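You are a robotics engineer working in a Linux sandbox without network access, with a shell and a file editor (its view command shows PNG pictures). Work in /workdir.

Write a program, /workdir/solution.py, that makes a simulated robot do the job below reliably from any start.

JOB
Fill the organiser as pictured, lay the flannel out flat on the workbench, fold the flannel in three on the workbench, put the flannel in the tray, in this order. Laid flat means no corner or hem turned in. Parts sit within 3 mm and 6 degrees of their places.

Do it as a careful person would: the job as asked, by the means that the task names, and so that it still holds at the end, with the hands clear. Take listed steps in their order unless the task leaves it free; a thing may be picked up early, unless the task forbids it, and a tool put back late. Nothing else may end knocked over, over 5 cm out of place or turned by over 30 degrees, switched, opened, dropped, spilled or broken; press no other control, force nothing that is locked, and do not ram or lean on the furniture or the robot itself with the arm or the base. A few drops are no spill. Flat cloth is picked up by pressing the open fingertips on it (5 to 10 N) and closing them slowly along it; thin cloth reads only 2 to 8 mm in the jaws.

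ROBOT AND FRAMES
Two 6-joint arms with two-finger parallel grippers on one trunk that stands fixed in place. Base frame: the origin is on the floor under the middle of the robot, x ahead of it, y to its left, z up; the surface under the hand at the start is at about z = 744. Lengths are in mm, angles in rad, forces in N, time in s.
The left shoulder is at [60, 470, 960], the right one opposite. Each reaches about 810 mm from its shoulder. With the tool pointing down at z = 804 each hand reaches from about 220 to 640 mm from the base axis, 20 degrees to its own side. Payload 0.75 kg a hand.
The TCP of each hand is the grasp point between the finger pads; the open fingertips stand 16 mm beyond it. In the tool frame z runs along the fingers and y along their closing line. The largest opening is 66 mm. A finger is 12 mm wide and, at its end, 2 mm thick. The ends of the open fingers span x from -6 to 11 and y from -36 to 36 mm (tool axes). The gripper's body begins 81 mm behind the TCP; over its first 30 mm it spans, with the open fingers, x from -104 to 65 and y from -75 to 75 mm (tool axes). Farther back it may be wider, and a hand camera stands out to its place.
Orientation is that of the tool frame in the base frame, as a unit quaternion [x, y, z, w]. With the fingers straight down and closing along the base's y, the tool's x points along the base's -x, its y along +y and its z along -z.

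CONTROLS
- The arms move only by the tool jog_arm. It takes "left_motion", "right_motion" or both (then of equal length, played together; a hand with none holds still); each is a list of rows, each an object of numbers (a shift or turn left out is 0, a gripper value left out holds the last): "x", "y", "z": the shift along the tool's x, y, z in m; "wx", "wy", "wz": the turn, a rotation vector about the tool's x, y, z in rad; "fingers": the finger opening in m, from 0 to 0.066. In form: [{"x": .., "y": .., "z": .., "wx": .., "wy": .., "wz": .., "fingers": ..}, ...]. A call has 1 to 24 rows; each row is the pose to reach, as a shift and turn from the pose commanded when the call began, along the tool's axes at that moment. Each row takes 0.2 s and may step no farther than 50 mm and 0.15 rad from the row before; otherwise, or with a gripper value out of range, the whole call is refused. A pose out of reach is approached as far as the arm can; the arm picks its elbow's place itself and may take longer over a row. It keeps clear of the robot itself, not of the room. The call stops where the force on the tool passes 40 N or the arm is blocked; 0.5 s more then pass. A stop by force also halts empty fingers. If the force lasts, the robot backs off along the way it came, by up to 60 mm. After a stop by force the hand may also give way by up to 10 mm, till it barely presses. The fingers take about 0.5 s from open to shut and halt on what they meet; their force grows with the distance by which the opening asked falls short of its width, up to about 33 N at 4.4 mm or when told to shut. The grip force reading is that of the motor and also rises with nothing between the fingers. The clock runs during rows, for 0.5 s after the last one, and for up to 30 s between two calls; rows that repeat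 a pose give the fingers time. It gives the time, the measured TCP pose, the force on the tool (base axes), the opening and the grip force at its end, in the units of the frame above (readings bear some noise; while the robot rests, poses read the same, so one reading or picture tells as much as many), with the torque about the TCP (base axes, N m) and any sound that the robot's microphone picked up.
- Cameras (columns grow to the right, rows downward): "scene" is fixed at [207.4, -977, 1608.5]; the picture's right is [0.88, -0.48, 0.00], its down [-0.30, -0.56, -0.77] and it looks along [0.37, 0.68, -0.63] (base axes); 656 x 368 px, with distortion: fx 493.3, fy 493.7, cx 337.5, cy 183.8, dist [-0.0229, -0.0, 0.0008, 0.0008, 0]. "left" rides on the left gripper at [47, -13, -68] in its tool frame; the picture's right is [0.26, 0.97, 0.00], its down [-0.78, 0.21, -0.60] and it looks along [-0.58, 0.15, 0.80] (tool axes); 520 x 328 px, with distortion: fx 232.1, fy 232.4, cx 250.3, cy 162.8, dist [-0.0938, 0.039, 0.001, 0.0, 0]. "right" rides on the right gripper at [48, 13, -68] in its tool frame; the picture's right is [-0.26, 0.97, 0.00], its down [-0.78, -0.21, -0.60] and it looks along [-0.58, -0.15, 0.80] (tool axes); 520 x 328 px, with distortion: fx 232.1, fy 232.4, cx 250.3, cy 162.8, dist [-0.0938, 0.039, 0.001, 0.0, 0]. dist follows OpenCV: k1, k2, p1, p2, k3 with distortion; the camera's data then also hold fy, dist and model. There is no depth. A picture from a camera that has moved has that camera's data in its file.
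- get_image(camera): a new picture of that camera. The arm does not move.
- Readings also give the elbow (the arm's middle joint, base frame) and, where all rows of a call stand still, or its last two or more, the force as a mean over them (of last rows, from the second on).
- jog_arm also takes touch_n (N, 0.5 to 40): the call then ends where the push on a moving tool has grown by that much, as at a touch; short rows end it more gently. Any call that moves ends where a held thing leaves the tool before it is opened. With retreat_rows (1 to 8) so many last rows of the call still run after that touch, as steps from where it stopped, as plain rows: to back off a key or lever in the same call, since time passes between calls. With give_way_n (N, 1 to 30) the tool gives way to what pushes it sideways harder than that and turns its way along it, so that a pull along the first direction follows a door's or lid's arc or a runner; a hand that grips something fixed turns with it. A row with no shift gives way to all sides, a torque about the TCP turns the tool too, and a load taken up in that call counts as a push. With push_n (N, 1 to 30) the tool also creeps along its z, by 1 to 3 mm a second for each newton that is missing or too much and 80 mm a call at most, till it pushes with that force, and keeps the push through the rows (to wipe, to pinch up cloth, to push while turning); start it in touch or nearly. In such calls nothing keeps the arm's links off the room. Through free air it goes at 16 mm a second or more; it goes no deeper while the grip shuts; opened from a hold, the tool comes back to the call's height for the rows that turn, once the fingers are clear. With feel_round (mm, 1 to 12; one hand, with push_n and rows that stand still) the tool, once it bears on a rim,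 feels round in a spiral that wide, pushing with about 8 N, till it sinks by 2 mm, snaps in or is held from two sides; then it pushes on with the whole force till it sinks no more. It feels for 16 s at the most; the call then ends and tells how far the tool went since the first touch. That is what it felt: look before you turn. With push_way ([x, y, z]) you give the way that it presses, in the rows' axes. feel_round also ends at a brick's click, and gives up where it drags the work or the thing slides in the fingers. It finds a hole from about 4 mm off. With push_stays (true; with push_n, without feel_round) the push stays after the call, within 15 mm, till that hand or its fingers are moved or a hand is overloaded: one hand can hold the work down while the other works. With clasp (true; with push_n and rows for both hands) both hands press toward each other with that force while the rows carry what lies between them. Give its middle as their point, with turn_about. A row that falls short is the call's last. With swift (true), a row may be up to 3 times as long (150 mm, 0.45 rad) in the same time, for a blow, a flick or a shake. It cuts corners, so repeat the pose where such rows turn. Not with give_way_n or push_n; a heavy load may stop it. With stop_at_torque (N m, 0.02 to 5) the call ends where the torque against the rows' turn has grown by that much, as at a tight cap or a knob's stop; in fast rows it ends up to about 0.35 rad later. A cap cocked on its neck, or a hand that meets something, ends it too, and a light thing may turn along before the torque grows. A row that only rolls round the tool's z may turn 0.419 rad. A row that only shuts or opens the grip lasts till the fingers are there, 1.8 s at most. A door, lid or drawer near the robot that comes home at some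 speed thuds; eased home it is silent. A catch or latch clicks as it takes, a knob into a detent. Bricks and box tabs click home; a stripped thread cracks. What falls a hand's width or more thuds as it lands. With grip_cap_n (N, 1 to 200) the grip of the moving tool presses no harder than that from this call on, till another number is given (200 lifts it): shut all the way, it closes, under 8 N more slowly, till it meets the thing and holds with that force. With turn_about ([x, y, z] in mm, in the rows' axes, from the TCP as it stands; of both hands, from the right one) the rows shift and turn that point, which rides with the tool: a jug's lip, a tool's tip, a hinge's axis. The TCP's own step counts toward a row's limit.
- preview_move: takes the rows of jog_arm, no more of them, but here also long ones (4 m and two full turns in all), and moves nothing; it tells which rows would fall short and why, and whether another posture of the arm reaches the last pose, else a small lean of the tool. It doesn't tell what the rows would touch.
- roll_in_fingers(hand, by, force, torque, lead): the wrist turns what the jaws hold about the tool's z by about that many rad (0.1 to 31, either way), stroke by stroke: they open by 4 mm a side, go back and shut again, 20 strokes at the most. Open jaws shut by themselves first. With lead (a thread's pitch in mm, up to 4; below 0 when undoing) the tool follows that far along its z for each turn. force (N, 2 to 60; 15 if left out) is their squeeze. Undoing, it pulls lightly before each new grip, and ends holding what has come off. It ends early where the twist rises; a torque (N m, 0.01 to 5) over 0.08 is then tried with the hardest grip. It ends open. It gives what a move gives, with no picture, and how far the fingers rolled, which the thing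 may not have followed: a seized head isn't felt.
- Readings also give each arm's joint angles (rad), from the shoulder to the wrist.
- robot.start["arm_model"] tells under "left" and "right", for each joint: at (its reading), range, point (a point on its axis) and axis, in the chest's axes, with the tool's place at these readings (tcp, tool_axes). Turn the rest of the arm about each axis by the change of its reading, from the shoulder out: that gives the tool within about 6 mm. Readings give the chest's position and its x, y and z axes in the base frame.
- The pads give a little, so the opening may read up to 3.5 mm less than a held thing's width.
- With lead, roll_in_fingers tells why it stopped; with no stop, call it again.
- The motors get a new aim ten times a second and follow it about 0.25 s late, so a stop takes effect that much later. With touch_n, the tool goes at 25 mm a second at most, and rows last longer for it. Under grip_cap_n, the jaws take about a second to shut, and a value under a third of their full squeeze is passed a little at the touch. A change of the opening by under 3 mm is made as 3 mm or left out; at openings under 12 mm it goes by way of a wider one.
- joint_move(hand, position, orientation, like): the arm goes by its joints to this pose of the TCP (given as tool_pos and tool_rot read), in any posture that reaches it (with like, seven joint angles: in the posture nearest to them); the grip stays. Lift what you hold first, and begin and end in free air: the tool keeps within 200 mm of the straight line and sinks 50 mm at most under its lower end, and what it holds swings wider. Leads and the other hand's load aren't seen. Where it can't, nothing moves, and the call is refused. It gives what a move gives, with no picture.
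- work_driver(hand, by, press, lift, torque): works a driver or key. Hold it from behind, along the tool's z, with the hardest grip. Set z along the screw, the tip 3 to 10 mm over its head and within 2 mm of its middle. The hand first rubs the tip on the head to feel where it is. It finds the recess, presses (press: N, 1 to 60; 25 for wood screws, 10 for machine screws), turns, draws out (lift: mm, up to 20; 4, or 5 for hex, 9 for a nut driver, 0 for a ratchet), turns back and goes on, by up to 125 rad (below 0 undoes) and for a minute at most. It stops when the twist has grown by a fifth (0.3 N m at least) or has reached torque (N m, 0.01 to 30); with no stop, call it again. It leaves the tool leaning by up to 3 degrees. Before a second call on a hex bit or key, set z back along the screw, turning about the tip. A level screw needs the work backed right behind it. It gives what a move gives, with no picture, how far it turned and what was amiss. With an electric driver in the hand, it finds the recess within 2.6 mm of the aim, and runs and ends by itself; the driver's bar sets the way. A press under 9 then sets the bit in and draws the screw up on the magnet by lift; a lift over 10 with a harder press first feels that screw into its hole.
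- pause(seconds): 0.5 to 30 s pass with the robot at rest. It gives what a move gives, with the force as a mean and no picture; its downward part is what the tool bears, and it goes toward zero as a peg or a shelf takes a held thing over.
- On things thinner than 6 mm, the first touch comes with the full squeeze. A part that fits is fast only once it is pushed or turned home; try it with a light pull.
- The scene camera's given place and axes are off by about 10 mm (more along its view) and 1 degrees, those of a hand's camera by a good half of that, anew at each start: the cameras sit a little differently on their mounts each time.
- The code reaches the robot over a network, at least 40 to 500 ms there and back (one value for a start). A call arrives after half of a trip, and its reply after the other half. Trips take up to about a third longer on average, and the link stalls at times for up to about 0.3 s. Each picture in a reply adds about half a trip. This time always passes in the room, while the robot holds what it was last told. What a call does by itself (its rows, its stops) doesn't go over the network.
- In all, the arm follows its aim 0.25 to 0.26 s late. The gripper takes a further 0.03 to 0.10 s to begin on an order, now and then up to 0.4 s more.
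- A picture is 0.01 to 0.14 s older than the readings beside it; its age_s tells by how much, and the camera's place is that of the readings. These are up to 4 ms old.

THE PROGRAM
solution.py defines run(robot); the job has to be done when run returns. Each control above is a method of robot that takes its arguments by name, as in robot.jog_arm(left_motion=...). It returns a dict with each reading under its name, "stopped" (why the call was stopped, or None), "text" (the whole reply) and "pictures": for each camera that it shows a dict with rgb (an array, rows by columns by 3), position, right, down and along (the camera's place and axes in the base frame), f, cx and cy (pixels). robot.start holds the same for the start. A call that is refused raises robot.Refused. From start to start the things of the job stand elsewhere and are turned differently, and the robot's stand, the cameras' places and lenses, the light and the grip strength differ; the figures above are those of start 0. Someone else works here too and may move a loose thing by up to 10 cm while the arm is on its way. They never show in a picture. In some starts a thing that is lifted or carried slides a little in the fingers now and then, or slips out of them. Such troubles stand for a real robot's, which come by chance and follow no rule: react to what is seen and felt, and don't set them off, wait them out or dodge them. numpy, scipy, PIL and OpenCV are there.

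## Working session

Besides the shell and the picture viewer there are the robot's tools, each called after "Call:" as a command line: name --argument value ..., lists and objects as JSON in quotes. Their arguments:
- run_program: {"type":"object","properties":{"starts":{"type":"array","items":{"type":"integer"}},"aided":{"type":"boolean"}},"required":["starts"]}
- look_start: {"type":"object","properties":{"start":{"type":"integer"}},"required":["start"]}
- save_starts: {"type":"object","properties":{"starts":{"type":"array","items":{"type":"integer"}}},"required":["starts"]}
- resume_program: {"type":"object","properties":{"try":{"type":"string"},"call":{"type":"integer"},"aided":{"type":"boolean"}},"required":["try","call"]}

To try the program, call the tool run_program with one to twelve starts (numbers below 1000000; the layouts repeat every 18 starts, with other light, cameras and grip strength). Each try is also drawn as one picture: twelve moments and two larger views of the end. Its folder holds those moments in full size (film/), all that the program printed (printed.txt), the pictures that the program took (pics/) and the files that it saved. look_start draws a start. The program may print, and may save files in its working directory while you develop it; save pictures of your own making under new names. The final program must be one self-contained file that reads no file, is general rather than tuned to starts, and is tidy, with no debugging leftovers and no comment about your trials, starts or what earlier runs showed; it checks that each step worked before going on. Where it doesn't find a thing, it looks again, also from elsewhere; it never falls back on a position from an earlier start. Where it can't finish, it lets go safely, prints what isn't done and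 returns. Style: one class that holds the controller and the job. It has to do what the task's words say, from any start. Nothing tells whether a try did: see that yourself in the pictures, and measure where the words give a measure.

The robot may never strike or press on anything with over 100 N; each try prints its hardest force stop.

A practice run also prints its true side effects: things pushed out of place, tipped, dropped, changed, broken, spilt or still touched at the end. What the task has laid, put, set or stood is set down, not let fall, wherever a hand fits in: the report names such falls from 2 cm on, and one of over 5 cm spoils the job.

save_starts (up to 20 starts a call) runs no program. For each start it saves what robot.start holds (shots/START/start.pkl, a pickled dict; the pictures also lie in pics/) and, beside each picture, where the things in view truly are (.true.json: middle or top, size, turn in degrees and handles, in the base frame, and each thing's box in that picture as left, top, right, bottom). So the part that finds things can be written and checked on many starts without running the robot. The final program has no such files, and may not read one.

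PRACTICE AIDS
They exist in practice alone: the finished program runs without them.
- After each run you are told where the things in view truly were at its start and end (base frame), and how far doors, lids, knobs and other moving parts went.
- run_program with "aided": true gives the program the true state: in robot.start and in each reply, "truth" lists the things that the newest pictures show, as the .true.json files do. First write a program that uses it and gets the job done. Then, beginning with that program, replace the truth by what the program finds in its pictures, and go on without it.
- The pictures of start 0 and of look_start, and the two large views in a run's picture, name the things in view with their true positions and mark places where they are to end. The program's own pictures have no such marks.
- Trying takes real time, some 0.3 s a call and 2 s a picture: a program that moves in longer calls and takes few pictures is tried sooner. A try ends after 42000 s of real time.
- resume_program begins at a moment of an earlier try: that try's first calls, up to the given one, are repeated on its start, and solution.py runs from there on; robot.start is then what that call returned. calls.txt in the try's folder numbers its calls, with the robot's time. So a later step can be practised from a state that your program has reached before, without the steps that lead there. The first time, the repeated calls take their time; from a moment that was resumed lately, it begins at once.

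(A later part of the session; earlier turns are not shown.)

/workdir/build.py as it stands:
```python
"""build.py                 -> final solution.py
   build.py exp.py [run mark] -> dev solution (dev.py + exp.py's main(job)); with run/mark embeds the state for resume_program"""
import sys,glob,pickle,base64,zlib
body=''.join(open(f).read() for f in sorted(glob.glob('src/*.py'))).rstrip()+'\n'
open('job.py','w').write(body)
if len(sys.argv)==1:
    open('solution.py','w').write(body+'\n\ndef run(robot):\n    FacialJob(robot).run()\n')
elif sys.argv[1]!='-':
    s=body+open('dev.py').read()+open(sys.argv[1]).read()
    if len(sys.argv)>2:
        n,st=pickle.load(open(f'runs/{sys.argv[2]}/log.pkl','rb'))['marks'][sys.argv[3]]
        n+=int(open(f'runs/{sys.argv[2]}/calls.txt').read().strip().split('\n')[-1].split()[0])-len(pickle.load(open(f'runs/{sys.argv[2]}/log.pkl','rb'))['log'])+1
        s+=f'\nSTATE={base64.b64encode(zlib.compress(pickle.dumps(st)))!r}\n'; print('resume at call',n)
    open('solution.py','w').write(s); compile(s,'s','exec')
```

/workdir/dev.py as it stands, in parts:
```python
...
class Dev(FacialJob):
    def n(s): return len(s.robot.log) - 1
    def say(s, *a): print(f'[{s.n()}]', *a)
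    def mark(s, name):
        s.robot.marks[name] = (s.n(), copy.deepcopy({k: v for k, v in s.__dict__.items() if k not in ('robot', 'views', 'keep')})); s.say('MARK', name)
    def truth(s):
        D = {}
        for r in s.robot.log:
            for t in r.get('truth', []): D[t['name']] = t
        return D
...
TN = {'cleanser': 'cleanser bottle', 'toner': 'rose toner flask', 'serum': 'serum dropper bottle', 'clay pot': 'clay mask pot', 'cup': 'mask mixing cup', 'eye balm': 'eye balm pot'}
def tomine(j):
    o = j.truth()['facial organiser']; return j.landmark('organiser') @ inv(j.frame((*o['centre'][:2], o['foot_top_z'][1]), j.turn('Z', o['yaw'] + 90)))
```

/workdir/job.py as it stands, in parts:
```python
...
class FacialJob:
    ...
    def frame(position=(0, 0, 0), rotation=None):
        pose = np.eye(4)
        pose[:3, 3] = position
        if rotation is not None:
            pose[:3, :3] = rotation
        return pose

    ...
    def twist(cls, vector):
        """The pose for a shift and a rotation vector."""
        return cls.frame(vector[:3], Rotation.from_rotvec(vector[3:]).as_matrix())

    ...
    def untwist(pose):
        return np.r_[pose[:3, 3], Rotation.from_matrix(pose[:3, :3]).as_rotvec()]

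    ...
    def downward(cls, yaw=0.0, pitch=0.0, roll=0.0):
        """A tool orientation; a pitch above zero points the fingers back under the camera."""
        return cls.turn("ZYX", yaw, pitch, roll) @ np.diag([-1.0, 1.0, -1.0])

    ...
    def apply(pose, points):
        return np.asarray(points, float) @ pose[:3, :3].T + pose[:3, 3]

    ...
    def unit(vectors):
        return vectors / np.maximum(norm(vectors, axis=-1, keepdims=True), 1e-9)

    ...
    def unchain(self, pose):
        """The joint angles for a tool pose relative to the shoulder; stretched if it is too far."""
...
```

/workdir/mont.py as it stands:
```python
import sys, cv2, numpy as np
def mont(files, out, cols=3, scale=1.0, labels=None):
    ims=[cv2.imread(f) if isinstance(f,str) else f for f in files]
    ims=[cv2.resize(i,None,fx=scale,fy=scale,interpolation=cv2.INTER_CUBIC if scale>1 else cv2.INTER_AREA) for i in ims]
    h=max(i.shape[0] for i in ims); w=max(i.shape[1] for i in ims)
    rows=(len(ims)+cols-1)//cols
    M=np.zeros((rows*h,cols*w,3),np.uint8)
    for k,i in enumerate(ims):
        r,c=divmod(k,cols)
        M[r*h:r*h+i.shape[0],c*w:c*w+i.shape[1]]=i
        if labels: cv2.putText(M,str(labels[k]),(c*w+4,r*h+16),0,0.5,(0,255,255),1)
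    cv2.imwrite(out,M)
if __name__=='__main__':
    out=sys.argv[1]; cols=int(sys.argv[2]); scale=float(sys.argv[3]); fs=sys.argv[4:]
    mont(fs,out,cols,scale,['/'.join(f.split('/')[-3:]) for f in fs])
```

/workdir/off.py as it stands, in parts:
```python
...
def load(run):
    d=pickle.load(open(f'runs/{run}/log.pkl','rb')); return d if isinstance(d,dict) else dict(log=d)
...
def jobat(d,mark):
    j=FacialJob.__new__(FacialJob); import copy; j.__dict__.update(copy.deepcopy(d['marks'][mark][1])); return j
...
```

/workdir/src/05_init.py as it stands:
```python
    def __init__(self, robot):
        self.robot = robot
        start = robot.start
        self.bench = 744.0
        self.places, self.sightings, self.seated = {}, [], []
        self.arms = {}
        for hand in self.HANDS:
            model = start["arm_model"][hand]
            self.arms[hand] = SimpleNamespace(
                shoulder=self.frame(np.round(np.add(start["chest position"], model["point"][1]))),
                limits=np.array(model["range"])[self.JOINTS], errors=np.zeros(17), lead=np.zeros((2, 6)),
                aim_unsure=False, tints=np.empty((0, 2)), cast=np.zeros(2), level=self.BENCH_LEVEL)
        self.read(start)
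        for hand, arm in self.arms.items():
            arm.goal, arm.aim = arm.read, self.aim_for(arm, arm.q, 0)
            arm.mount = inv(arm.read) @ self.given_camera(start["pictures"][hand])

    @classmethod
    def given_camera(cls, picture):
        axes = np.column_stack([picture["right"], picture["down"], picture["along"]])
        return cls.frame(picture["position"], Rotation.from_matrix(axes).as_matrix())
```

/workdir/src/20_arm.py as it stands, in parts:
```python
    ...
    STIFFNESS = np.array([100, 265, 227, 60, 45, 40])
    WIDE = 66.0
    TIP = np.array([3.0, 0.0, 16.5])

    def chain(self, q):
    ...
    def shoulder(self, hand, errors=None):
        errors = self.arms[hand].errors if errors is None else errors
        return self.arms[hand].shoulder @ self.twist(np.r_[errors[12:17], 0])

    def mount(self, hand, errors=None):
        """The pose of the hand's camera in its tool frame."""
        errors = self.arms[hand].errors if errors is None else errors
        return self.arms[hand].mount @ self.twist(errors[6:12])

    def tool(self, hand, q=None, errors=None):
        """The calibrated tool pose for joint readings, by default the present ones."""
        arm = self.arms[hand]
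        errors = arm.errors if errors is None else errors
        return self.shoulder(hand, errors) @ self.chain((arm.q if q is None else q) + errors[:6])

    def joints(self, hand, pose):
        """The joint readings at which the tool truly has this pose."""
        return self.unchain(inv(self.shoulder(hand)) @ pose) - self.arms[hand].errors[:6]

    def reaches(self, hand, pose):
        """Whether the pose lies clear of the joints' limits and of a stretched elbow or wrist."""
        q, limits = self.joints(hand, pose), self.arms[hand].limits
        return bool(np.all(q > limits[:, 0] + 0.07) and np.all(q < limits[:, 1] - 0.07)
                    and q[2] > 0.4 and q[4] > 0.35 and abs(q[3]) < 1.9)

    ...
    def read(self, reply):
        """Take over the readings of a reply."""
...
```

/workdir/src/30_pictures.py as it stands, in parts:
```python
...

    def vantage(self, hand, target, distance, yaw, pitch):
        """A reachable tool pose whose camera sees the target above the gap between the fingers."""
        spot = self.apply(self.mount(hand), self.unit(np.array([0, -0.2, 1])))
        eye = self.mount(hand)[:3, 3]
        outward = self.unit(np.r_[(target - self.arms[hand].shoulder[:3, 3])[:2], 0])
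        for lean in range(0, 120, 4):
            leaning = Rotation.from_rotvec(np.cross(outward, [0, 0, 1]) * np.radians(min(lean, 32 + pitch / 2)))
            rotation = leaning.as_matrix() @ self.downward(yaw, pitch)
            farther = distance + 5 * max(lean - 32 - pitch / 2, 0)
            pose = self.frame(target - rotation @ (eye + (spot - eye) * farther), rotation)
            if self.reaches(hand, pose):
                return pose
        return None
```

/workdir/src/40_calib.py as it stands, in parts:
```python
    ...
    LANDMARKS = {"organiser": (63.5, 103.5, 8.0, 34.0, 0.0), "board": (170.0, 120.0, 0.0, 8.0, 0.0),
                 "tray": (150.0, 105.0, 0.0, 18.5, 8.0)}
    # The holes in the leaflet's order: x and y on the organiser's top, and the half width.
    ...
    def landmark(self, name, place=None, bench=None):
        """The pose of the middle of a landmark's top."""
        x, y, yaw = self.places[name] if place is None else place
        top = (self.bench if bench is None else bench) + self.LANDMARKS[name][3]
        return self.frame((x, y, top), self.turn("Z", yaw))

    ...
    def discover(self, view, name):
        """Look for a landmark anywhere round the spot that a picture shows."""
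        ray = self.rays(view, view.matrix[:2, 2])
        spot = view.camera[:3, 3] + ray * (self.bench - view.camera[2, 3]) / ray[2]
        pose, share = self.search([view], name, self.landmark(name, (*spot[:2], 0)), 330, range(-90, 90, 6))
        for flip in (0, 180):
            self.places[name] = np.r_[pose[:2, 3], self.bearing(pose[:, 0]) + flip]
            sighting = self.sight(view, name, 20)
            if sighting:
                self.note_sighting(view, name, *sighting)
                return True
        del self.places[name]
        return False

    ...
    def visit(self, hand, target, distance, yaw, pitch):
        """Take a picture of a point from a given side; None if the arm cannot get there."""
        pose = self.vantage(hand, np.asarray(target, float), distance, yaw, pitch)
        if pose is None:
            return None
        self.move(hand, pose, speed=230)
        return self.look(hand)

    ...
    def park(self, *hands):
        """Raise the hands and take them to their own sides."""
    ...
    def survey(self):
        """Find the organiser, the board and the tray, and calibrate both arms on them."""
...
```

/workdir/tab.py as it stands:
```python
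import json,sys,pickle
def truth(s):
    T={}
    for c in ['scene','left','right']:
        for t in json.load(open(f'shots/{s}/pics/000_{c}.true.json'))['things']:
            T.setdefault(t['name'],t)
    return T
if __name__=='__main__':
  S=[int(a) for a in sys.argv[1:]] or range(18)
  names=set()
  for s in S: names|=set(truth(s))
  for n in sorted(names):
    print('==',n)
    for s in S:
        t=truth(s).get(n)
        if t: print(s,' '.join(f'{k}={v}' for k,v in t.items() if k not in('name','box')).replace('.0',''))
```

View /workdir/tmp/a.png

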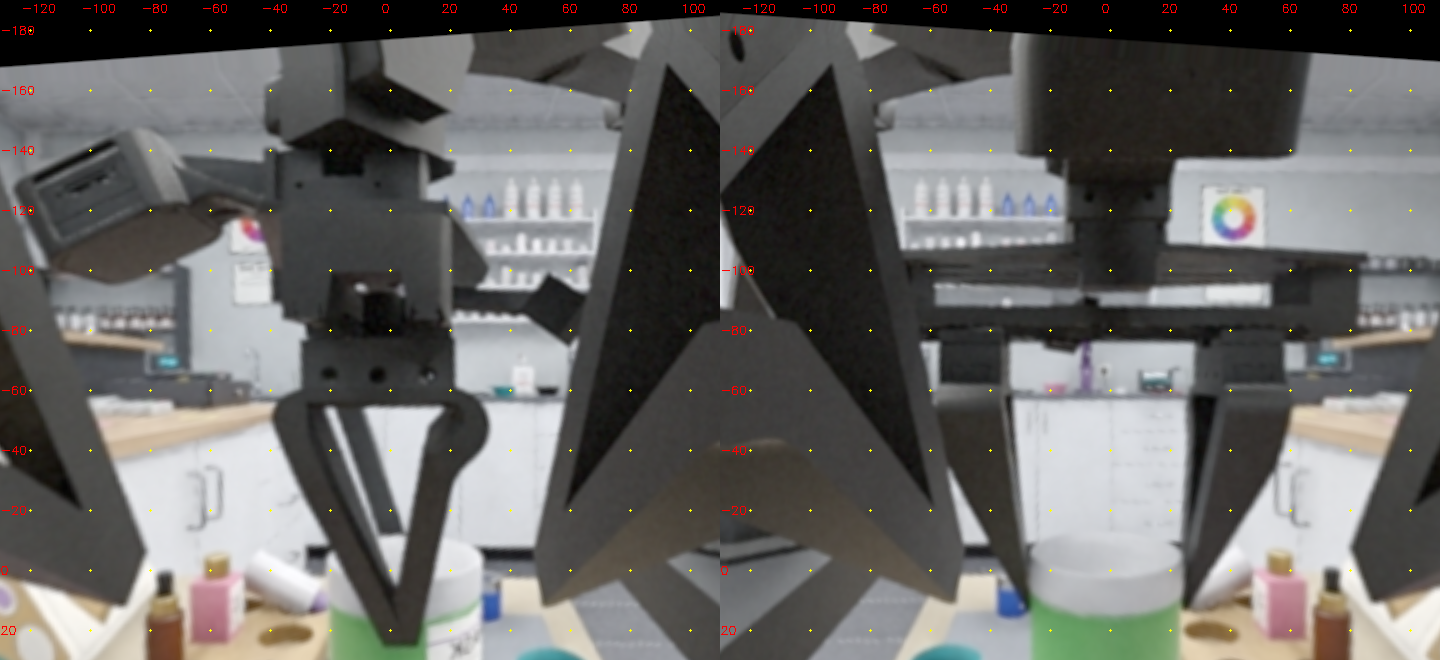

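```bash
cd /workdir && cat > src/45_clear.py <<'E'

    # ------------------------------------------------------------------ keeping clear

    def hand_points(self, opening):
        """Points all over the fingers, the rail, the cameras and the wrist, in the tool frame."""
        points = []
        for depth in np.r_[0:40:4, 40:96:8]:
            d = min(depth, 66)
            across = np.linspace(-2 - 0.42 * d, 8 + 0.2 * d + 7 * (depth > 52), 5)
            outward = opening / 2 + np.linspace(0.098 * d, 2.1 + 0.431 * d, 3)
            points += itertools.product(across, np.r_[outward, -outward], [16.7 - depth])
        for box in [((-28, 16), (-75, 75), (-110, -81)), ((30, 65), (-24, 24), (-92, -68)),
                    ((-112, -50), (-23, 23), (-140, -92)), ((-32, 32), (-60, 60), (-215, -135))]:
            points += itertools.product(*(np.linspace(low, high, (high - low) // 18 + 2) for low, high in box))
        return np.array(points)

    @staticmethod
    def outside(*excesses):
        """The distance from a shape, given how far points lie beyond each of its bounds."""
        excesses = np.array(excesses)
        return norm(np.maximum(excesses, 0), axis=0) + np.minimum(excesses.max(0), 0)

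    def part_distance(self, name, pose, points):
        x, y, z = self.apply(inv(pose), points).T
        distances = []
        for colour, rings in self.SHAPES[name].items():
            (low, _), (high, radius) = np.min(rings, axis=0), np.max(rings, axis=0)
            sideways = (np.abs(x), np.abs(y)) if colour == self.SQUARE else (np.hypot(x, y),)
            distances.append(self.outside(low - z, z - high, *(np.array(sideways) - radius)))
        return np.min(distances, axis=0)

    def distances(self, points, ignore=()):
        """How far points are from the bench and from all that is known to stand on it."""
        distances = [points[:, 2] - self.bench + 1e3 * ("bench" in ignore)]
        for name in set(self.places) - set(ignore):
            x, y, z = self.apply(inv(self.landmark(name)), points).T
            half_x, half_y, _, top, _ = self.LANDMARKS[name]
            ahead = (np.abs(x) * top + z * half_x) / np.hypot(top, half_x) if name == "leaflet" else np.abs(x) - half_x
            distances.append(self.outside(ahead, np.abs(y) - half_y, z))
        distances += [self.part_distance(name, pose, points) for name, pose in self.parts.items() if name not in ignore]
        return np.min(distances, axis=0)

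    def clearance(self, pose, opening=WIDE, ignore=()):
        return self.distances(self.apply(pose, self.hand_points(opening)), ignore).min()
E
python3 - <<'E'
import re
p='src/30_pictures.py'; s=open(p).read()
s=s[:s.index('    def vantage(')]+'''    def vantage(self, hand, target, distance, yaw, pitch):
        """A free tool pose whose camera sees the target above the gap between the fingers, or None."""
        eye, sight = self.mount(hand)[:3, 3], self.mount(hand)[:3, :3] @ self.unit(np.array([0, -0.2, 1]))
        sideways = self.unit(np.cross(target - self.arms[hand].shoulder[:3, 3], [0, 0, 1]))
        points = self.hand_points(self.WIDE)
        options = itertools.product(range(0, 400, 12), np.arange(-40, 33 + pitch / 2, 4))
        for farther, lean in sorted(options, key=lambda option: option[0] / 2 + abs(option[1])):
            rotation = Rotation.from_rotvec(sideways * np.radians(lean)).as_matrix() @ self.downward(yaw, pitch)
            pose = self.frame(target - rotation @ (eye + sight * (distance + farther)), rotation)
            placed = self.apply(pose, points)
            if (placed[:, 2].min() > self.bench + self.HEADROOM and self.reaches(hand, pose)
                    and self.distances(placed).min() > 25):
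                return pose
        return None
'''
open(p,'w').write(s)
p='src/20_arm.py'; s=open(p).read()
s=s.replace('''    WIDE = 66.0
''','''    WIDE = 66.0
    HEADROOM = 125.0
''')
s=s.replace('''        """Whether the pose lies clear of the joints' limits and of a stretched elbow or wrist."""
        q, limits = self.joints(hand, pose), self.arms[hand].limits
''','''        """Whether the pose lies clear of the joints' limits, of a stretched elbow or wrist and of the arm's foot."""
        q, limits = self.joints(hand, pose), self.arms[hand].limits
        body = self.apply(pose, [(0, 0, 0), (0, 0, -self.WRIST), (-60, 0, -110)]) - self.arms[hand].shoulder[:3, 3]
''').replace("and abs(q[3]) < 1.9)","and abs(q[3]) < 1.9 and norm(body[:, :2], axis=1).min() > 130)")
open(p,'w').write(s)
p='src/05_init.py'; s=open(p).read()
s=s.replace("self.places, self.sightings, self.seated = {}, [], []","self.places, self.parts, self.sightings, self.seated = {}, {}, [], []")
open(p,'w').write(s)
p='src/40_calib.py'; s=open(p).read()
s=s.replace('''"tray": (150.0, 105.0, 0.0, 18.5, 8.0)}''','''"tray": (150.0, 105.0, 0.0, 18.5, 8.0), "leaflet": (96.5, 210.0, 0.0, 265.0, 0.0)}''').replace("*sighting)\n\n\n","*sighting)\n\n")
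open(p,'w').write(s)
E
cat > e6.py <<'E'
def main(j):
    L,R='left','right'
    def vis(h,*a):
        v=j.visit(h,*a); e=norm((j.arms[h].goal-j.tool(h))[:3,3])
        if v is None or e>5: j.say('view',h,a,v is not None,round(e,1),j.arms[h].goal[:3,3])
        return j.n() if v else None
    j.survey(); j.say(j.places,round(j.bench,1),' '.join(s.hand[0]+s.name[0] for s in j.sightings)); j.mark('surveyed'); K={}; j.keep.append(K)
    B=j.landmark('board')
    K['over']=[vis(L,j.apply(B,[-85,30,20]),310,y,5) for y in (70,-10,-90,-165)]
    M=tomine(j); T=j.truth(); j.say(j.untwist(M)*[1,1,1,57,57,57]); Y=[80,-40,-160]
    for name in j.HOLES:
        Y=Y[::-1]; K[name]=[vis(L,j.apply(M,T[TN[name]]['centre']),190,y,-8) for y in Y]
    c=j.apply(B,[50,-290,10])
    K['cloth']=[vis(L,c,330,y,15) for y in (0,-90)]; j.park(L); K['cloth']+=[vis(R,c,330,y,15) for y in (0,90)]
E
python3 build.py e6.py
```

```text
(no output)
```

Call:
run_program --starts '[18,19,21,23,26,27,33,34]' --aided true

```text
start 18: the program ran to its end; ended at 160 s after 82 calls; force stops 0; side effects: none; picture: runs/020_start18/film.png
truly, at the start (base frame, mm): cleanser bottle middle [406.0, 219.0, 799.0], turned -88.0 degrees; rose toner flask middle [407.0, 470.0, 764.0], turned -13.0 degrees; serum dropper bottle middle [331.0, 353.0, 794.0], turned -50.0 degrees; clay mask pot middle [323.0, 291.0, 778.0], turned -88.0 degrees; mask mixing cup middle [337.0, 188.0, 776.0], turned 34.0 degrees; eye balm pot middle [275.0, 372.0, 776.0], turned -168.0 degrees; flannel middle [488.0, 2.0, 764.0], its own corners [[511.0, -90.0, 750.0], [502.0, -19.0, 750.0], [526.0, 185.0, 758.0], [633.0, -32.0, 751.0]], 41% lying open; workbench top [641.0, -41.0, 747.0], turned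 -88.0 degrees; cloth tray top [488.0, -311.0, 751.0], turned -115.0 degrees; facial kit board middle [437.0, 296.0, 751.0], turned -88.0 degrees; facial organiser middle [532.0, 300.0, 768.0], turned -88.0 degrees; tray middle [488.0, -311.0, 757.0], turned -115.0 degrees
truly, at the end (base frame, mm): cleanser bottle middle [406.0, 219.0, 799.0], turned -88.0 degrees; rose toner flask middle [407.0, 470.0, 764.0], turned -13.0 degrees; serum dropper bottle middle [331.0, 353.0, 794.0], turned -50.0 degrees; clay mask pot middle [323.0, 291.0, 778.0], turned -88.0 degrees; mask mixing cup middle [337.0, 188.0, 776.0], turned 34.0 degrees; eye balm pot middle [275.0, 372.0, 776.0], turned -168.0 degrees; flannel middle [488.0, 2.0, 764.0], its own corners [[511.0, -90.0, 750.0], [502.0, -19.0, 750.0], [526.0, 185.0, 758.0], [633.0, -32.0, 751.0]], 41% lying open; workbench top [641.0, -41.0, 747.0], turned -88.0 degrees; cloth tray top [488.0, -311.0, 751.0], turned -115.0 degrees; facial kit board middle [437.0, 296.0, 751.0], turned -88.0 degrees; tray middle [488.0, -311.0, 757.0], turned -115.0 degrees; facial organiser middle [532.0, 300.0, 768.0], turned -88.0 degrees

start 19: the program ran to its end; ended at 168 s after 81 calls; force stops 0; side effects: none; picture: runs/020_start19/film.png
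truly, at the start (base frame, mm): cleanser bottle middle [362.0, 408.0, 800.0], turned -180.0 degrees; rose toner flask middle [303.0, 448.0, 798.0], turned -6.0 degrees; serum dropper bottle middle [351.0, 550.0, 762.0], turned -175.0 degrees; clay mask pot middle [282.0, 377.0, 779.0], turned -84.0 degrees; mask mixing cup middle [265.0, 289.0, 778.0], turned -88.0 degrees; eye balm pot middle [244.0, 469.0, 777.0], turned 108.0 degrees; flannel middle [467.0, 99.0, 766.0], its own corners [[495.0, 8.0, 751.0], [482.0, 79.0, 751.0], [492.0, 285.0, 759.0], [614.0, 74.0, 753.0]], 41% lying open; workbench top [622.0, 66.0, 748.0], turned -84.0 degrees; cloth tray top [507.0, -285.0, 752.0], turned -109.0 degrees; facial kit board middle [397.0, 389.0, 752.0], turned -84.0 degrees; facial organiser middle [491.0, 399.0, 769.0], turned -84.0 degrees; tray middle [507.0, -285.0, 758.0], turned -109.0 degrees; facial leaflet middle [730.0, 348.0, 881.0], turned -97.0 degrees
truly, at the end (base frame, mm): cleanser bottle middle [362.0, 408.0, 800.0], turned -180.0 degrees; rose toner flask middle [303.0, 448.0, 798.0], turned -6.0 degrees; serum dropper bottle middle [351.0, 550.0, 762.0], turned -175.0 degrees; clay mask pot middle [282.0, 377.0, 779.0], turned -84.0 degrees; mask mixing cup middle [265.0, 289.0, 778.0], turned -88.0 degrees; eye balm pot middle [244.0, 469.0, 777.0], turned 108.0 degrees; flannel middle [467.0, 99.0, 766.0], its own corners [[495.0, 8.0, 751.0], [482.0, 79.0, 751.0], [492.0, 285.0, 759.0], [614.0, 74.0, 753.0]], 41% lying open; workbench top [622.0, 66.0, 748.0], turned -84.0 degrees; cloth tray top [507.0, -285.0, 752.0], turned -109.0 degrees; facial kit board middle [397.0, 389.0, 752.0], turned -84.0 degrees; facial organiser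 middle [491.0, 399.0, 769.0], turned -84.0 degrees; tray middle [507.0, -285.0, 758.0], turned -109.0 degrees; facial leaflet middle [730.0, 348.0, 881.0], turned -97.0 degrees

start 21: the program ran to its end; ended at 170 s after 83 calls; force stops 0; side effects: none; picture: runs/020_start21/film.png
truly, at the start (base frame, mm): cleanser bottle middle [292.0, 441.0, 757.0], turned -2.0 degrees; rose toner flask middle [399.0, 307.0, 788.0], turned 92.0 degrees; serum dropper bottle middle [402.0, 256.0, 785.0], turned -91.0 degrees; clay mask pot middle [300.0, 287.0, 769.0], turned 64.0 degrees; mask mixing cup middle [321.0, 180.0, 767.0], turned -91.0 degrees; eye balm pot middle [417.0, 375.0, 767.0], turned 80.0 degrees; flannel middle [469.0, -41.0, 755.0], its own corners [[486.0, -135.0, 741.0], [482.0, -63.0, 741.0], [518.0, 140.0, 749.0], [612.0, -84.0, 742.0]], 41% lying open; workbench top [619.0, -94.0, 738.0], turned -91.0 degrees; cloth tray top [446.0, -424.0, 742.0], turned -108.0 degrees; facial kit board middle [437.0, 255.0, 742.0], turned -91.0 degrees; facial organiser middle [532.0, 253.0, 759.0], turned -91.0 degrees
truly, at the end (base frame, mm): cleanser bottle middle [292.0, 441.0, 757.0], turned -2.0 degrees; rose toner flask middle [399.0, 307.0, 788.0], turned 92.0 degrees; serum dropper bottle middle [402.0, 256.0, 785.0], turned -91.0 degrees; clay mask pot middle [300.0, 287.0, 769.0], turned 64.0 degrees; mask mixing cup middle [321.0, 180.0, 767.0], turned -91.0 degrees; eye balm pot middle [417.0, 375.0, 767.0], turned 80.0 degrees; flannel middle [469.0, -41.0, 755.0], its own corners [[486.0, -135.0, 741.0], [482.0, -63.0, 741.0], [518.0, 140.0, 749.0], [612.0, -84.0, 742.0]], 41% lying open; workbench top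 [619.0, -94.0, 738.0], turned -91.0 degrees; cloth tray top [446.0, -424.0, 742.0], turned -108.0 degrees; facial kit board middle [437.0, 255.0, 742.0], turned -91.0 degrees; facial organiser middle [532.0, 253.0, 759.0], turned -91.0 degrees; tray middle [446.0, -424.0, 748.0], turned -108.0 degrees; facial leaflet middle [777.0, 135.0, 871.0], turned -97.0 degrees

start 23: the program ran to its end; ended at 213 s after 90 calls; force stops 0; side effects: none; picture: runs/020_start23/film.png
truly, at the start (base frame, mm): cleanser bottle middle [415.0, 384.0, 790.0], turned -91.0 degrees; rose toner flask middle [419.0, 534.0, 788.0], turned -91.0 degrees; serum dropper bottle middle [417.0, 459.0, 785.0], turned -91.0 degrees; clay mask pot middle [350.0, 478.0, 769.0], turned -38.0 degrees; mask mixing cup middle [299.0, 354.0, 768.0], turned -63.0 degrees; eye balm pot middle [305.0, 581.0, 767.0], turned -21.0 degrees; flannel middle [484.0, 162.0, 756.0], its own corners [[501.0, 68.0, 742.0], [497.0, 140.0, 741.0], [533.0, 343.0, 749.0], [627.0, 119.0, 743.0]], 41% lying open; workbench top [634.0, 109.0, 738.0], turned -91.0 degrees; cloth tray top [427.0, -93.0, 742.0], turned -84.0 degrees; tray middle [427.0, -93.0, 748.0], turned -84.0 degrees; facial kit board middle [452.0, 458.0, 742.0], turned -91.0 degrees; facial organiser middle [547.0, 456.0, 759.0], turned -91.0 degrees
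truly, at the end (base frame, mm): cleanser bottle middle [415.0, 384.0, 790.0], turned -91.0 degrees; rose toner flask middle [419.0, 534.0, 788.0], turned -91.0 degrees; serum dropper bottle middle [417.0, 459.0, 785.0], turned -91.0 degrees; clay mask pot middle [350.0, 478.0, 769.0], turned -38.0 degrees; mask mixing cup middle [299.0, 354.0, 768.0], turned -63.0 degrees; eye balm pot middle [305.0, 581.0, 767.0], turned -21.0 degrees; flannel middle [484.0, 162.0, 756.0], its own corners [[501.0, 68.0, 742.0], [497.0, 140.0, 741.0], [533.0, 343.0, 749.0], [627.0, 119.0, 743.0]], 41% lying open; workbench top [634.0, 109.0, 738.0], turned -91.0 degrees; cloth tray top [427.0, -93.0, 742.0], turned -84.0 degrees; tray middle [427.0, -93.0, 748.0], turned -84.0 degrees; facial kit board middle [452.0, 458.0, 742.0], turned -91.0 degrees; facial organiser middle [547.0, 456.0, 759.0], turned -91.0 degrees

start 26: the program ran to its end; ended at 181 s after 79 calls; force stops 0; side effects: none; picture: runs/020_start26/film.png
truly, at the start (base frame, mm): cleanser bottle middle [470.0, 286.0, 796.0], turned -91.0 degrees; rose toner flask middle [450.0, 542.0, 761.0], turned -70.0 degrees; serum dropper bottle middle [471.0, 361.0, 791.0], turned -91.0 degrees; clay mask pot middle [388.0, 404.0, 775.0], turned -174.0 degrees; mask mixing cup middle [392.0, 248.0, 773.0], turned -46.0 degrees; eye balm pot middle [362.0, 468.0, 773.0], turned -178.0 degrees; flannel middle [541.0, 64.0, 761.0], its own corners [[558.0, -30.0, 747.0], [553.0, 42.0, 747.0], [588.0, 245.0, 755.0], [684.0, 22.0, 748.0]], 41% lying open; workbench top [691.0, 12.0, 744.0], turned -91.0 degrees; cloth tray top [489.0, -199.0, 748.0], turned -96.0 degrees; tray middle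 [489.0, -199.0, 754.0], turned -96.0 degrees; facial kit board middle [506.0, 360.0, 748.0], turned -91.0 degrees
truly, at the end (base frame, mm): cleanser bottle middle [470.0, 286.0, 796.0], turned -91.0 degrees; rose toner flask middle [450.0, 542.0, 761.0], turned -70.0 degrees; serum dropper bottle middle [471.0, 361.0, 791.0], turned -91.0 degrees; clay mask pot middle [388.0, 404.0, 775.0], turned -174.0 degrees; mask mixing cup middle [392.0, 248.0, 773.0], turned -46.0 degrees; eye balm pot middle [362.0, 468.0, 773.0], turned -178.0 degrees; flannel middle [541.0, 64.0, 761.0], its own corners [[558.0, -30.0, 747.0], [553.0, 42.0, 747.0], [588.0, 245.0, 755.0], [684.0, 22.0, 748.0]], 41% lying open; workbench top [691.0, 12.0, 744.0], turned -91.0 degrees; cloth tray top [489.0, -199.0, 748.0], turned -96.0 degrees; tray middle [489.0, -199.0, 754.0], turned -96.0 degrees; facial kit board middle [506.0, 360.0, 748.0], turned -91.0 degrees; facial organiser middle [601.0, 359.0, 765.0], turned -91.0 degrees

start 27: the program ran to its end; ended at 166 s after 83 calls; force stops 0; side effects: none; picture: runs/020_start27/film.png
truly, at the start (base frame, mm): cleanser bottle middle [362.0, 304.0, 785.0], turned -89.0 degrees; rose toner flask middle [364.0, 474.0, 783.0], turned -153.0 degrees; serum dropper bottle middle [361.0, 379.0, 780.0], turned -89.0 degrees; clay mask pot middle [281.0, 378.0, 764.0], turned -89.0 degrees; mask mixing cup middle [288.0, 249.0, 761.0], turned 72.0 degrees; eye balm pot middle [286.0, 475.0, 762.0], turned 5.0 degrees; flannel middle [438.0, 84.0, 750.0], its own corners [[459.0, -9.0, 736.0], [452.0, 62.0, 736.0], [481.0, 266.0, 744.0], [583.0, 46.0, 737.0]], 41% lying open; workbench top [590.0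, 37.0, 733.0], turned -89.0 degrees; cloth tray top [457.0, -292.0, 737.0], turned -82.0 degrees; tray middle [457.0, -292.0, 743.0], turned -82.0 degrees; facial kit board middle [396.0, 379.0, 737.0], turned -89.0 degrees
truly, at the end (base frame, mm): cleanser bottle middle [362.0, 304.0, 785.0], turned -89.0 degrees; rose toner flask middle [364.0, 474.0, 783.0], turned -153.0 degrees; serum dropper bottle middle [361.0, 379.0, 780.0], turned -89.0 degrees; clay mask pot middle [281.0, 378.0, 764.0], turned -89.0 degrees; eye balm pot middle [286.0, 475.0, 762.0], turned 5.0 degrees; flannel middle [438.0, 84.0, 750.0], its own corners [[459.0, -9.0, 736.0], [452.0, 62.0, 736.0], [481.0, 266.0, 744.0], [583.0, 46.0, 737.0]], 41% lying open; workbench top [590.0, 37.0, 733.0], turned -89.0 degrees; cloth tray top [457.0, -292.0, 737.0], turned -82.0 degrees; facial kit board middle [396.0, 379.0, 737.0], turned -89.0 degrees; facial organiser middle [491.0, 380.0, 754.0], turned -89.0 degrees; tray middle [457.0, -292.0, 743.0], turned -82.0 degrees

start 33: the program ran to its end; ended at 166 s after 83 calls; force stops 0; side effects: none; picture: runs/020_start33/film.png
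truly, at the start (base frame, mm): cleanser bottle middle [396.0, 237.0, 789.0], turned -88.0 degrees; rose toner flask middle [338.0, 420.0, 787.0], turned 147.0 degrees; serum dropper bottle middle [384.0, 355.0, 784.0], turned -163.0 degrees; clay mask pot middle [314.0, 310.0, 768.0], turned -88.0 degrees; mask mixing cup middle [317.0, 232.0, 766.0], turned -88.0 degrees; eye balm pot middle [256.0, 471.0, 754.0], turned -172.0 degrees; flannel middle [477.0, 19.0, 754.0], its own corners [[499.0, -73.0, 740.0], [491.0, -2.0, 740.0], [516.0, 203.0, 748.0], [622.0, -16.0, 741.0]], 41% lying open; workbench top [630.0, -25.0, 737.0], turned -88.0 degrees; cloth tray top [481.0, -264.0, 741.0], turned -105.0 degrees; facial kit board middle [429.0, 314.0, 741.0], turned -88.0 degrees; tray middle [481.0, -264.0, 747.0], turned -105.0 degrees; facial organiser middle [524.0, 317.0, 758.0], turned -88.0 degrees
truly, at the end (base frame, mm): cleanser bottle middle [396.0, 237.0, 789.0], turned -88.0 degrees; rose toner flask middle [338.0, 420.0, 787.0], turned 147.0 degrees; serum dropper bottle middle [384.0, 355.0, 784.0], turned -163.0 degrees; clay mask pot middle [314.0, 310.0, 768.0], turned -88.0 degrees; mask mixing cup middle [317.0, 232.0, 766.0], turned -88.0 degrees; eye balm pot middle [256.0, 471.0, 754.0], turned -172.0 degrees; flannel middle [477.0, 19.0, 754.0], its own corners [[499.0, -73.0, 740.0], [491.0, -2.0, 740.0], [516.0, 203.0, 748.0], [622.0, -16.0, 741.0]], 41% lying open; workbench top [630.0, -25.0, 737.0], turned -88.0 degrees; cloth tray top [481.0, -264.0, 741.0], turned -105.0 degrees; tray middle [481.0, -264.0, 747.0], turned -105.0 degrees; facial kit board middle [429.0, 314.0, 741.0], turned -88.0 degrees; facial organiser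 middle [524.0, 317.0, 758.0], turned -88.0 degrees

start 34: the program ran to its end; ended at 158 s after 82 calls; force stops 0; side effects: none; picture: runs/020_start34/film.png
truly, at the start (base frame, mm): cleanser bottle middle [402.0, 290.0, 796.0], turned -90.0 degrees; rose toner flask middle [340.0, 482.0, 794.0], turned -98.0 degrees; serum dropper bottle middle [402.0, 365.0, 791.0], turned -90.0 degrees; clay mask pot middle [339.0, 372.0, 775.0], turned 81.0 degrees; mask mixing cup middle [322.0, 287.0, 773.0], turned -90.0 degrees; eye balm pot middle [280.0, 442.0, 773.0], turned 54.0 degrees; flannel middle [476.0, 69.0, 761.0], its own corners [[495.0, -24.0, 747.0], [489.0, 47.0, 747.0], [520.0, 251.0, 755.0], [619.0, 29.0, 748.0]], 41% lying open; workbench top [627.0, 20.0, 744.0], turned -90.0 degrees; cloth tray top [475.0, -214.0, 748.0], turned -88.0 degrees; tray middle [475.0, -214.0, 754.0], turned -88.0 degrees; facial kit board middle [437.0, 365.0, 748.0], turned -90.0 degrees; facial organiser middle [532.0, 365.0, 765.0], turned -90.0 degrees; facial leaflet middle [762.0, 257.0, 877.0], turned -102.0 degrees
truly, at the end (base frame, mm): cleanser bottle middle [402.0, 290.0, 796.0], turned -90.0 degrees; rose toner flask middle [340.0, 482.0, 794.0], turned -98.0 degrees; serum dropper bottle middle [402.0, 365.0, 791.0], turned -90.0 degrees; clay mask pot middle [339.0, 372.0, 775.0], turned 81.0 degrees; mask mixing cup middle [322.0, 287.0, 773.0], turned -90.0 degrees; eye balm pot middle [280.0, 442.0, 773.0], turned 54.0 degrees; flannel middle [476.0, 69.0, 761.0], its own corners [[495.0, -24.0, 747.0], [489.0, 47.0, 747.0], [520.0, 251.0, 755.0], [619.0, 29.0, 748.0]], 41% lying open; workbench top [627.0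, 20.0, 744.0], turned -90.0 degrees; cloth tray top [475.0, -214.0, 748.0], turned -88.0 degrees; tray middle [475.0, -214.0, 754.0], turned -88.0 degrees; facial kit board middle [437.0, 365.0, 748.0], turned -90.0 degrees; facial organiser middle [532.0, 365.0, 765.0], turned -90.0 degrees
```

```bash
cd /workdir && for d in runs/020*; do echo $d; sed 's/array//g' $d/out.txt | grep -v MARK | cut -c1-260; done
```

```text
runs/020_start18
[28] {'organiser': ([535.7, 309.1,   3.3]), 'tray': ([ 492.4, -305.7,  -24.1]), 'board': ([437.8, 303.6,   2.3])} 746.0 lf rf lf lo lo lo lo lo lo rf rt rt rt rt ro ro
[36] [10.4 -2.6 -1.   0.   0.   1.3]
runs/020_start19
[27] {'organiser': ([488.4, 403.7,   6.4]), 'tray': ([ 504.2, -281.1,  -18.4]), 'board': ([391. , 392.7,   7.4])} 748.1 lf rf lf lo lo lo lo lo lo rf rt rt rt rt ro ro
[35] [0.3 1.1 0.1 0.  0.  0.4]
[47] view left (([347.2, 553.7, 762.1]), 190, -160, -8) False 1.4 [343.  476.  897.7]
runs/020_start21
[28] {'organiser': ([535.7, 246.5,  -2. ]), 'tray': ([ 436. , -431.8,  -18.9]), 'board': ([440.9, 252.8,  -2. ])} 735.6 lf rf lf lo lo lo lo lo lo rf rt rt rt rt ro ro
[36] [-0.5  2.5 -2.4  0.   0.  -1. ]
runs/020_start23
[33] {'organiser': ([551. , 457.6,  -1.1]), 'tray': ([424.4, -97.8,   6.2]), 'board': ([453.1, 459.6,  -2.1])} 738.6 lf rf lf lo lo lo lo lo lo rf rf rf rf rt rt rt rt ro ro
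[42] [ 2.9  3.   0.6  0.   0.  -0.1]
[53] view left (([423.2, 535.9, 788.6]), 190, -160, -8) False 0.9 [377.3 560.  892.3]
runs/020_start26
[27] {'organiser': ([600.6, 360.4,  -0.3]), 'tray': ([ 484.6, -201.2,   -5.8]), 'board': ([496.6, 361.4,  -2.3])} 743.1 lf rf lf lo lo lo lo lo lo rf rt rt rt rt ro ro
[35] [ 3.7 -5.4 -0.9  0.   0.   0.7]
[45] view left (([447.5, 541.7, 760.1]), 190, -160, -8) False 2.1 [399.3 574.3 889.6]
runs/020_start27
[28] {'organiser': ([491.1, 379.6,   1. ]), 'tray': ([ 447.7, -295.9,    8. ]), 'board': ([396.1, 378. ,   1. ])} 730.4 lf rf lf lo lo lo lo lo rf rt rt rt rt ro ro
[36] [-0.  -0.3 -2.6  0.   0.  -0. ]
[76] view left (([451.1,  88.9, 748.4]), 330, 0, 15) True 5.5 [414.   77.4 984.1]
runs/020_start33
[28] {'organiser': ([520.7, 319.5,   2.5]), 'tray': ([ 476.3, -261.2,  -14.6]), 'board': ([425.8, 315.4,   2.5])} 734.3 lf rf lf lo lo lo lo lo lo rf rt rt rt rt ro ro
[36] [-0.6 -1.9 -2.7  0.   0.   0.5]
[76] view left (([488.3,  27.8, 752.3]), 330, 0, 15) True 23.6 [405.5  46.8 997.3]
[78] view left (([488.3,  27.8, 752.3]), 330, -90, 15) True 24.6 [432.4  86.9 998.5]
runs/020_start34
[27] {'organiser': ([529.1, 369.3,   0.5]), 'tray': ([ 470.3, -211.4,    2.4]), 'board': ([425.1, 368.3,   1.5])} 743.6 lf rf lf lo lo lo lo lo lo rf rt rt rt rt ro ro
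[35] [ 0.4 -0.3 -0.4  0.   0.   0.5]
```

```bash
cd /workdir && cat > t9.py <<'E'
from off import *
import glob
for run in sorted(glob.glob('runs/020*')):
    d=load(run[5:]); L=d['log']
    for n,r in enumerate(L):
        if 'time_s' in r and n:
            x=[l for l in r['text'].split('\n') if not l.startswith(('left_','right_','chest','time_s','left joints','right joints'))]
            if x: print(run[5:],n,x,r['left_tool_pos'],r['left_joint angles'])
L=load('020_start33')['log']
for n in (71,73,75,77,79): print(n,L[n]['left_tool_pos'],L[n]['left_joint angles'],L[n]['time_s'],len(L[n]['call'][1].get('left_motion',[])))
E
python3 t9.py | cut -c1-420
```

```text
020_start33 70 ["left hand out of reach, approached as far as the arm can: row 2 (row 2: the arm would meet the robot's body; short by 4.0 mm and 0.052 rad)"] [200.0, 503.6, 881.2] [-0.29, -0.571, 0.0, 2.719, 0.047, 0.972, -0.979]Traceback (most recent call last):
  File "/workdir/t9.py", line 10, in <module>
    for n in (71,73,75,77,79): print(n,L[n]['left_tool_pos'],L[n]['left_joint angles'],L[n]['time_s'],len(L[n]['call'][1].get('left_motion',[])))
                                       ~~~~^^^^^^^^^^^^^^^^^
KeyError: 'left_tool_pos'
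```

```bash
cd /workdir && cat > t9.py <<'E'
from off import *
from scipy.spatial.transform import Rotation
d=load('020_start33'); L=d['log']; j=jobat(d,'surveyed'); n0=d['marks']['surveyed'][0]; a=j.arms['left']; aim=a.aim.copy()
for n in range(n0+1,len(L)):
    r=L[n]
    if 'time_s' in r and 'left_motion' in r['call'][1]:
        rows=r['call'][1]['left_motion']; w=rows[-1]; aim=aim@j.twist(np.array([w[k] for k in ('x','y','z','wx','wy','wz')])*[1e3,1e3,1e3,1,1,1]); j.read(r)
        if n>60: print(n,len(rows),r['time_s'],r['left_tool_pos'],np.array(r['left_joint angles']).round(2).tolist(),(a.q-j.unchain(inv(a.shoulder)@aim))*1000,r['left_contact_force'])
E
python3 t9.py | cut -c1-420
```

```text
61 3 121.0 [369.9, 266.8, 878.1] [0.55, 0.25, 0.0, 1.88, 0.07, 1.09, -2.3] [ 2.8 11.2 10.2  2.6  3.6  4.5] [-7.3, 5.1, -0.3]
63 21 126.1 [259.6, 255.0, 879.2] [0.86, -0.1, 0.0, 2.35, -0.08, 0.74, 0.2] [ 5.  24.6 -1.3 -0.4  5.4  3.1] [6.6, -6.4, -1.8]
65 19 130.8 [321.4, 161.5, 879.9] [0.94, 0.34, 0.0, 1.74, -0.16, 1.13, 2.4] [ 3.1  9.6 12.9 -3.2 -2.6  2.5] [-5.6, 8.2, -0.2]
67 7 133.0 [264.6, 392.9, 890.6] [0.52, -0.27, 0.0, 2.48, -0.21, 0.96, 2.02] [ 3.3  9.6  0.6 -3.2  4.8 -0. ] [6.0, -4.5, -0.3]
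69 24 138.7 [200.9, 501.9, 881.5] [-0.28, -0.56, 0.0, 2.72, 0.05, 0.97, -0.92] [ -7.   14.5  -0.5  10.4   0.3 -15.5] [6.3, 1.5, 0.7]
70 2 139.7 [200.0, 503.6, 881.2] [-0.29, -0.57, 0.0, 2.72, 0.05, 0.97, -0.98] [ -44.3   18.1   -3.1   19.5   -4.4 -103.4] [5.6, 0.9, -0.1]
72 17 144.0 [305.9, 517.1, 882.4] [-0.18, -0.12, 0.0, 2.35, -0.01, 0.96, -2.94] [ 11.7  13.7   4.4   4.5   2.8 -45.8] [-6.5, -1.9, -2.4]
74 24 149.6 [397.8, 155.7, 968.7] [0.7, 0.31, 0.0, 1.46, 0.11, 1.28, 0.09] [ 44.1  44.4 -30.5   1.2  14.4 -11.1] [-7.9, 7.8, -2.2]
75 8 151.8 [426.9, 45.9, 995.4] [0.8, 0.71, 0.0, 0.72, 0.15, 1.6, 0.85] [ 48.9  76.4 -93.6   1.6  42.3  -8.5] [-13.6, 13.6, -6.1]
77 14 155.5 [451.1, 83.0, 987.0] [0.86, 0.91, 0.0, 0.38, -0.23, 1.91, -0.74] [  51.5  157.7 -205.6   -1.4   99.3   15.6] [14.2, -16.0, 3.1]
79 14 159.1 [340.8, 453.7, 1029.9] [0.09, -0.27, 0.0, 1.96, -0.05, 1.42, 0.15] [  9.4  43.  -13.5   6.2   0.8 -38.6] [9.0, 0.0, 3.3]
```

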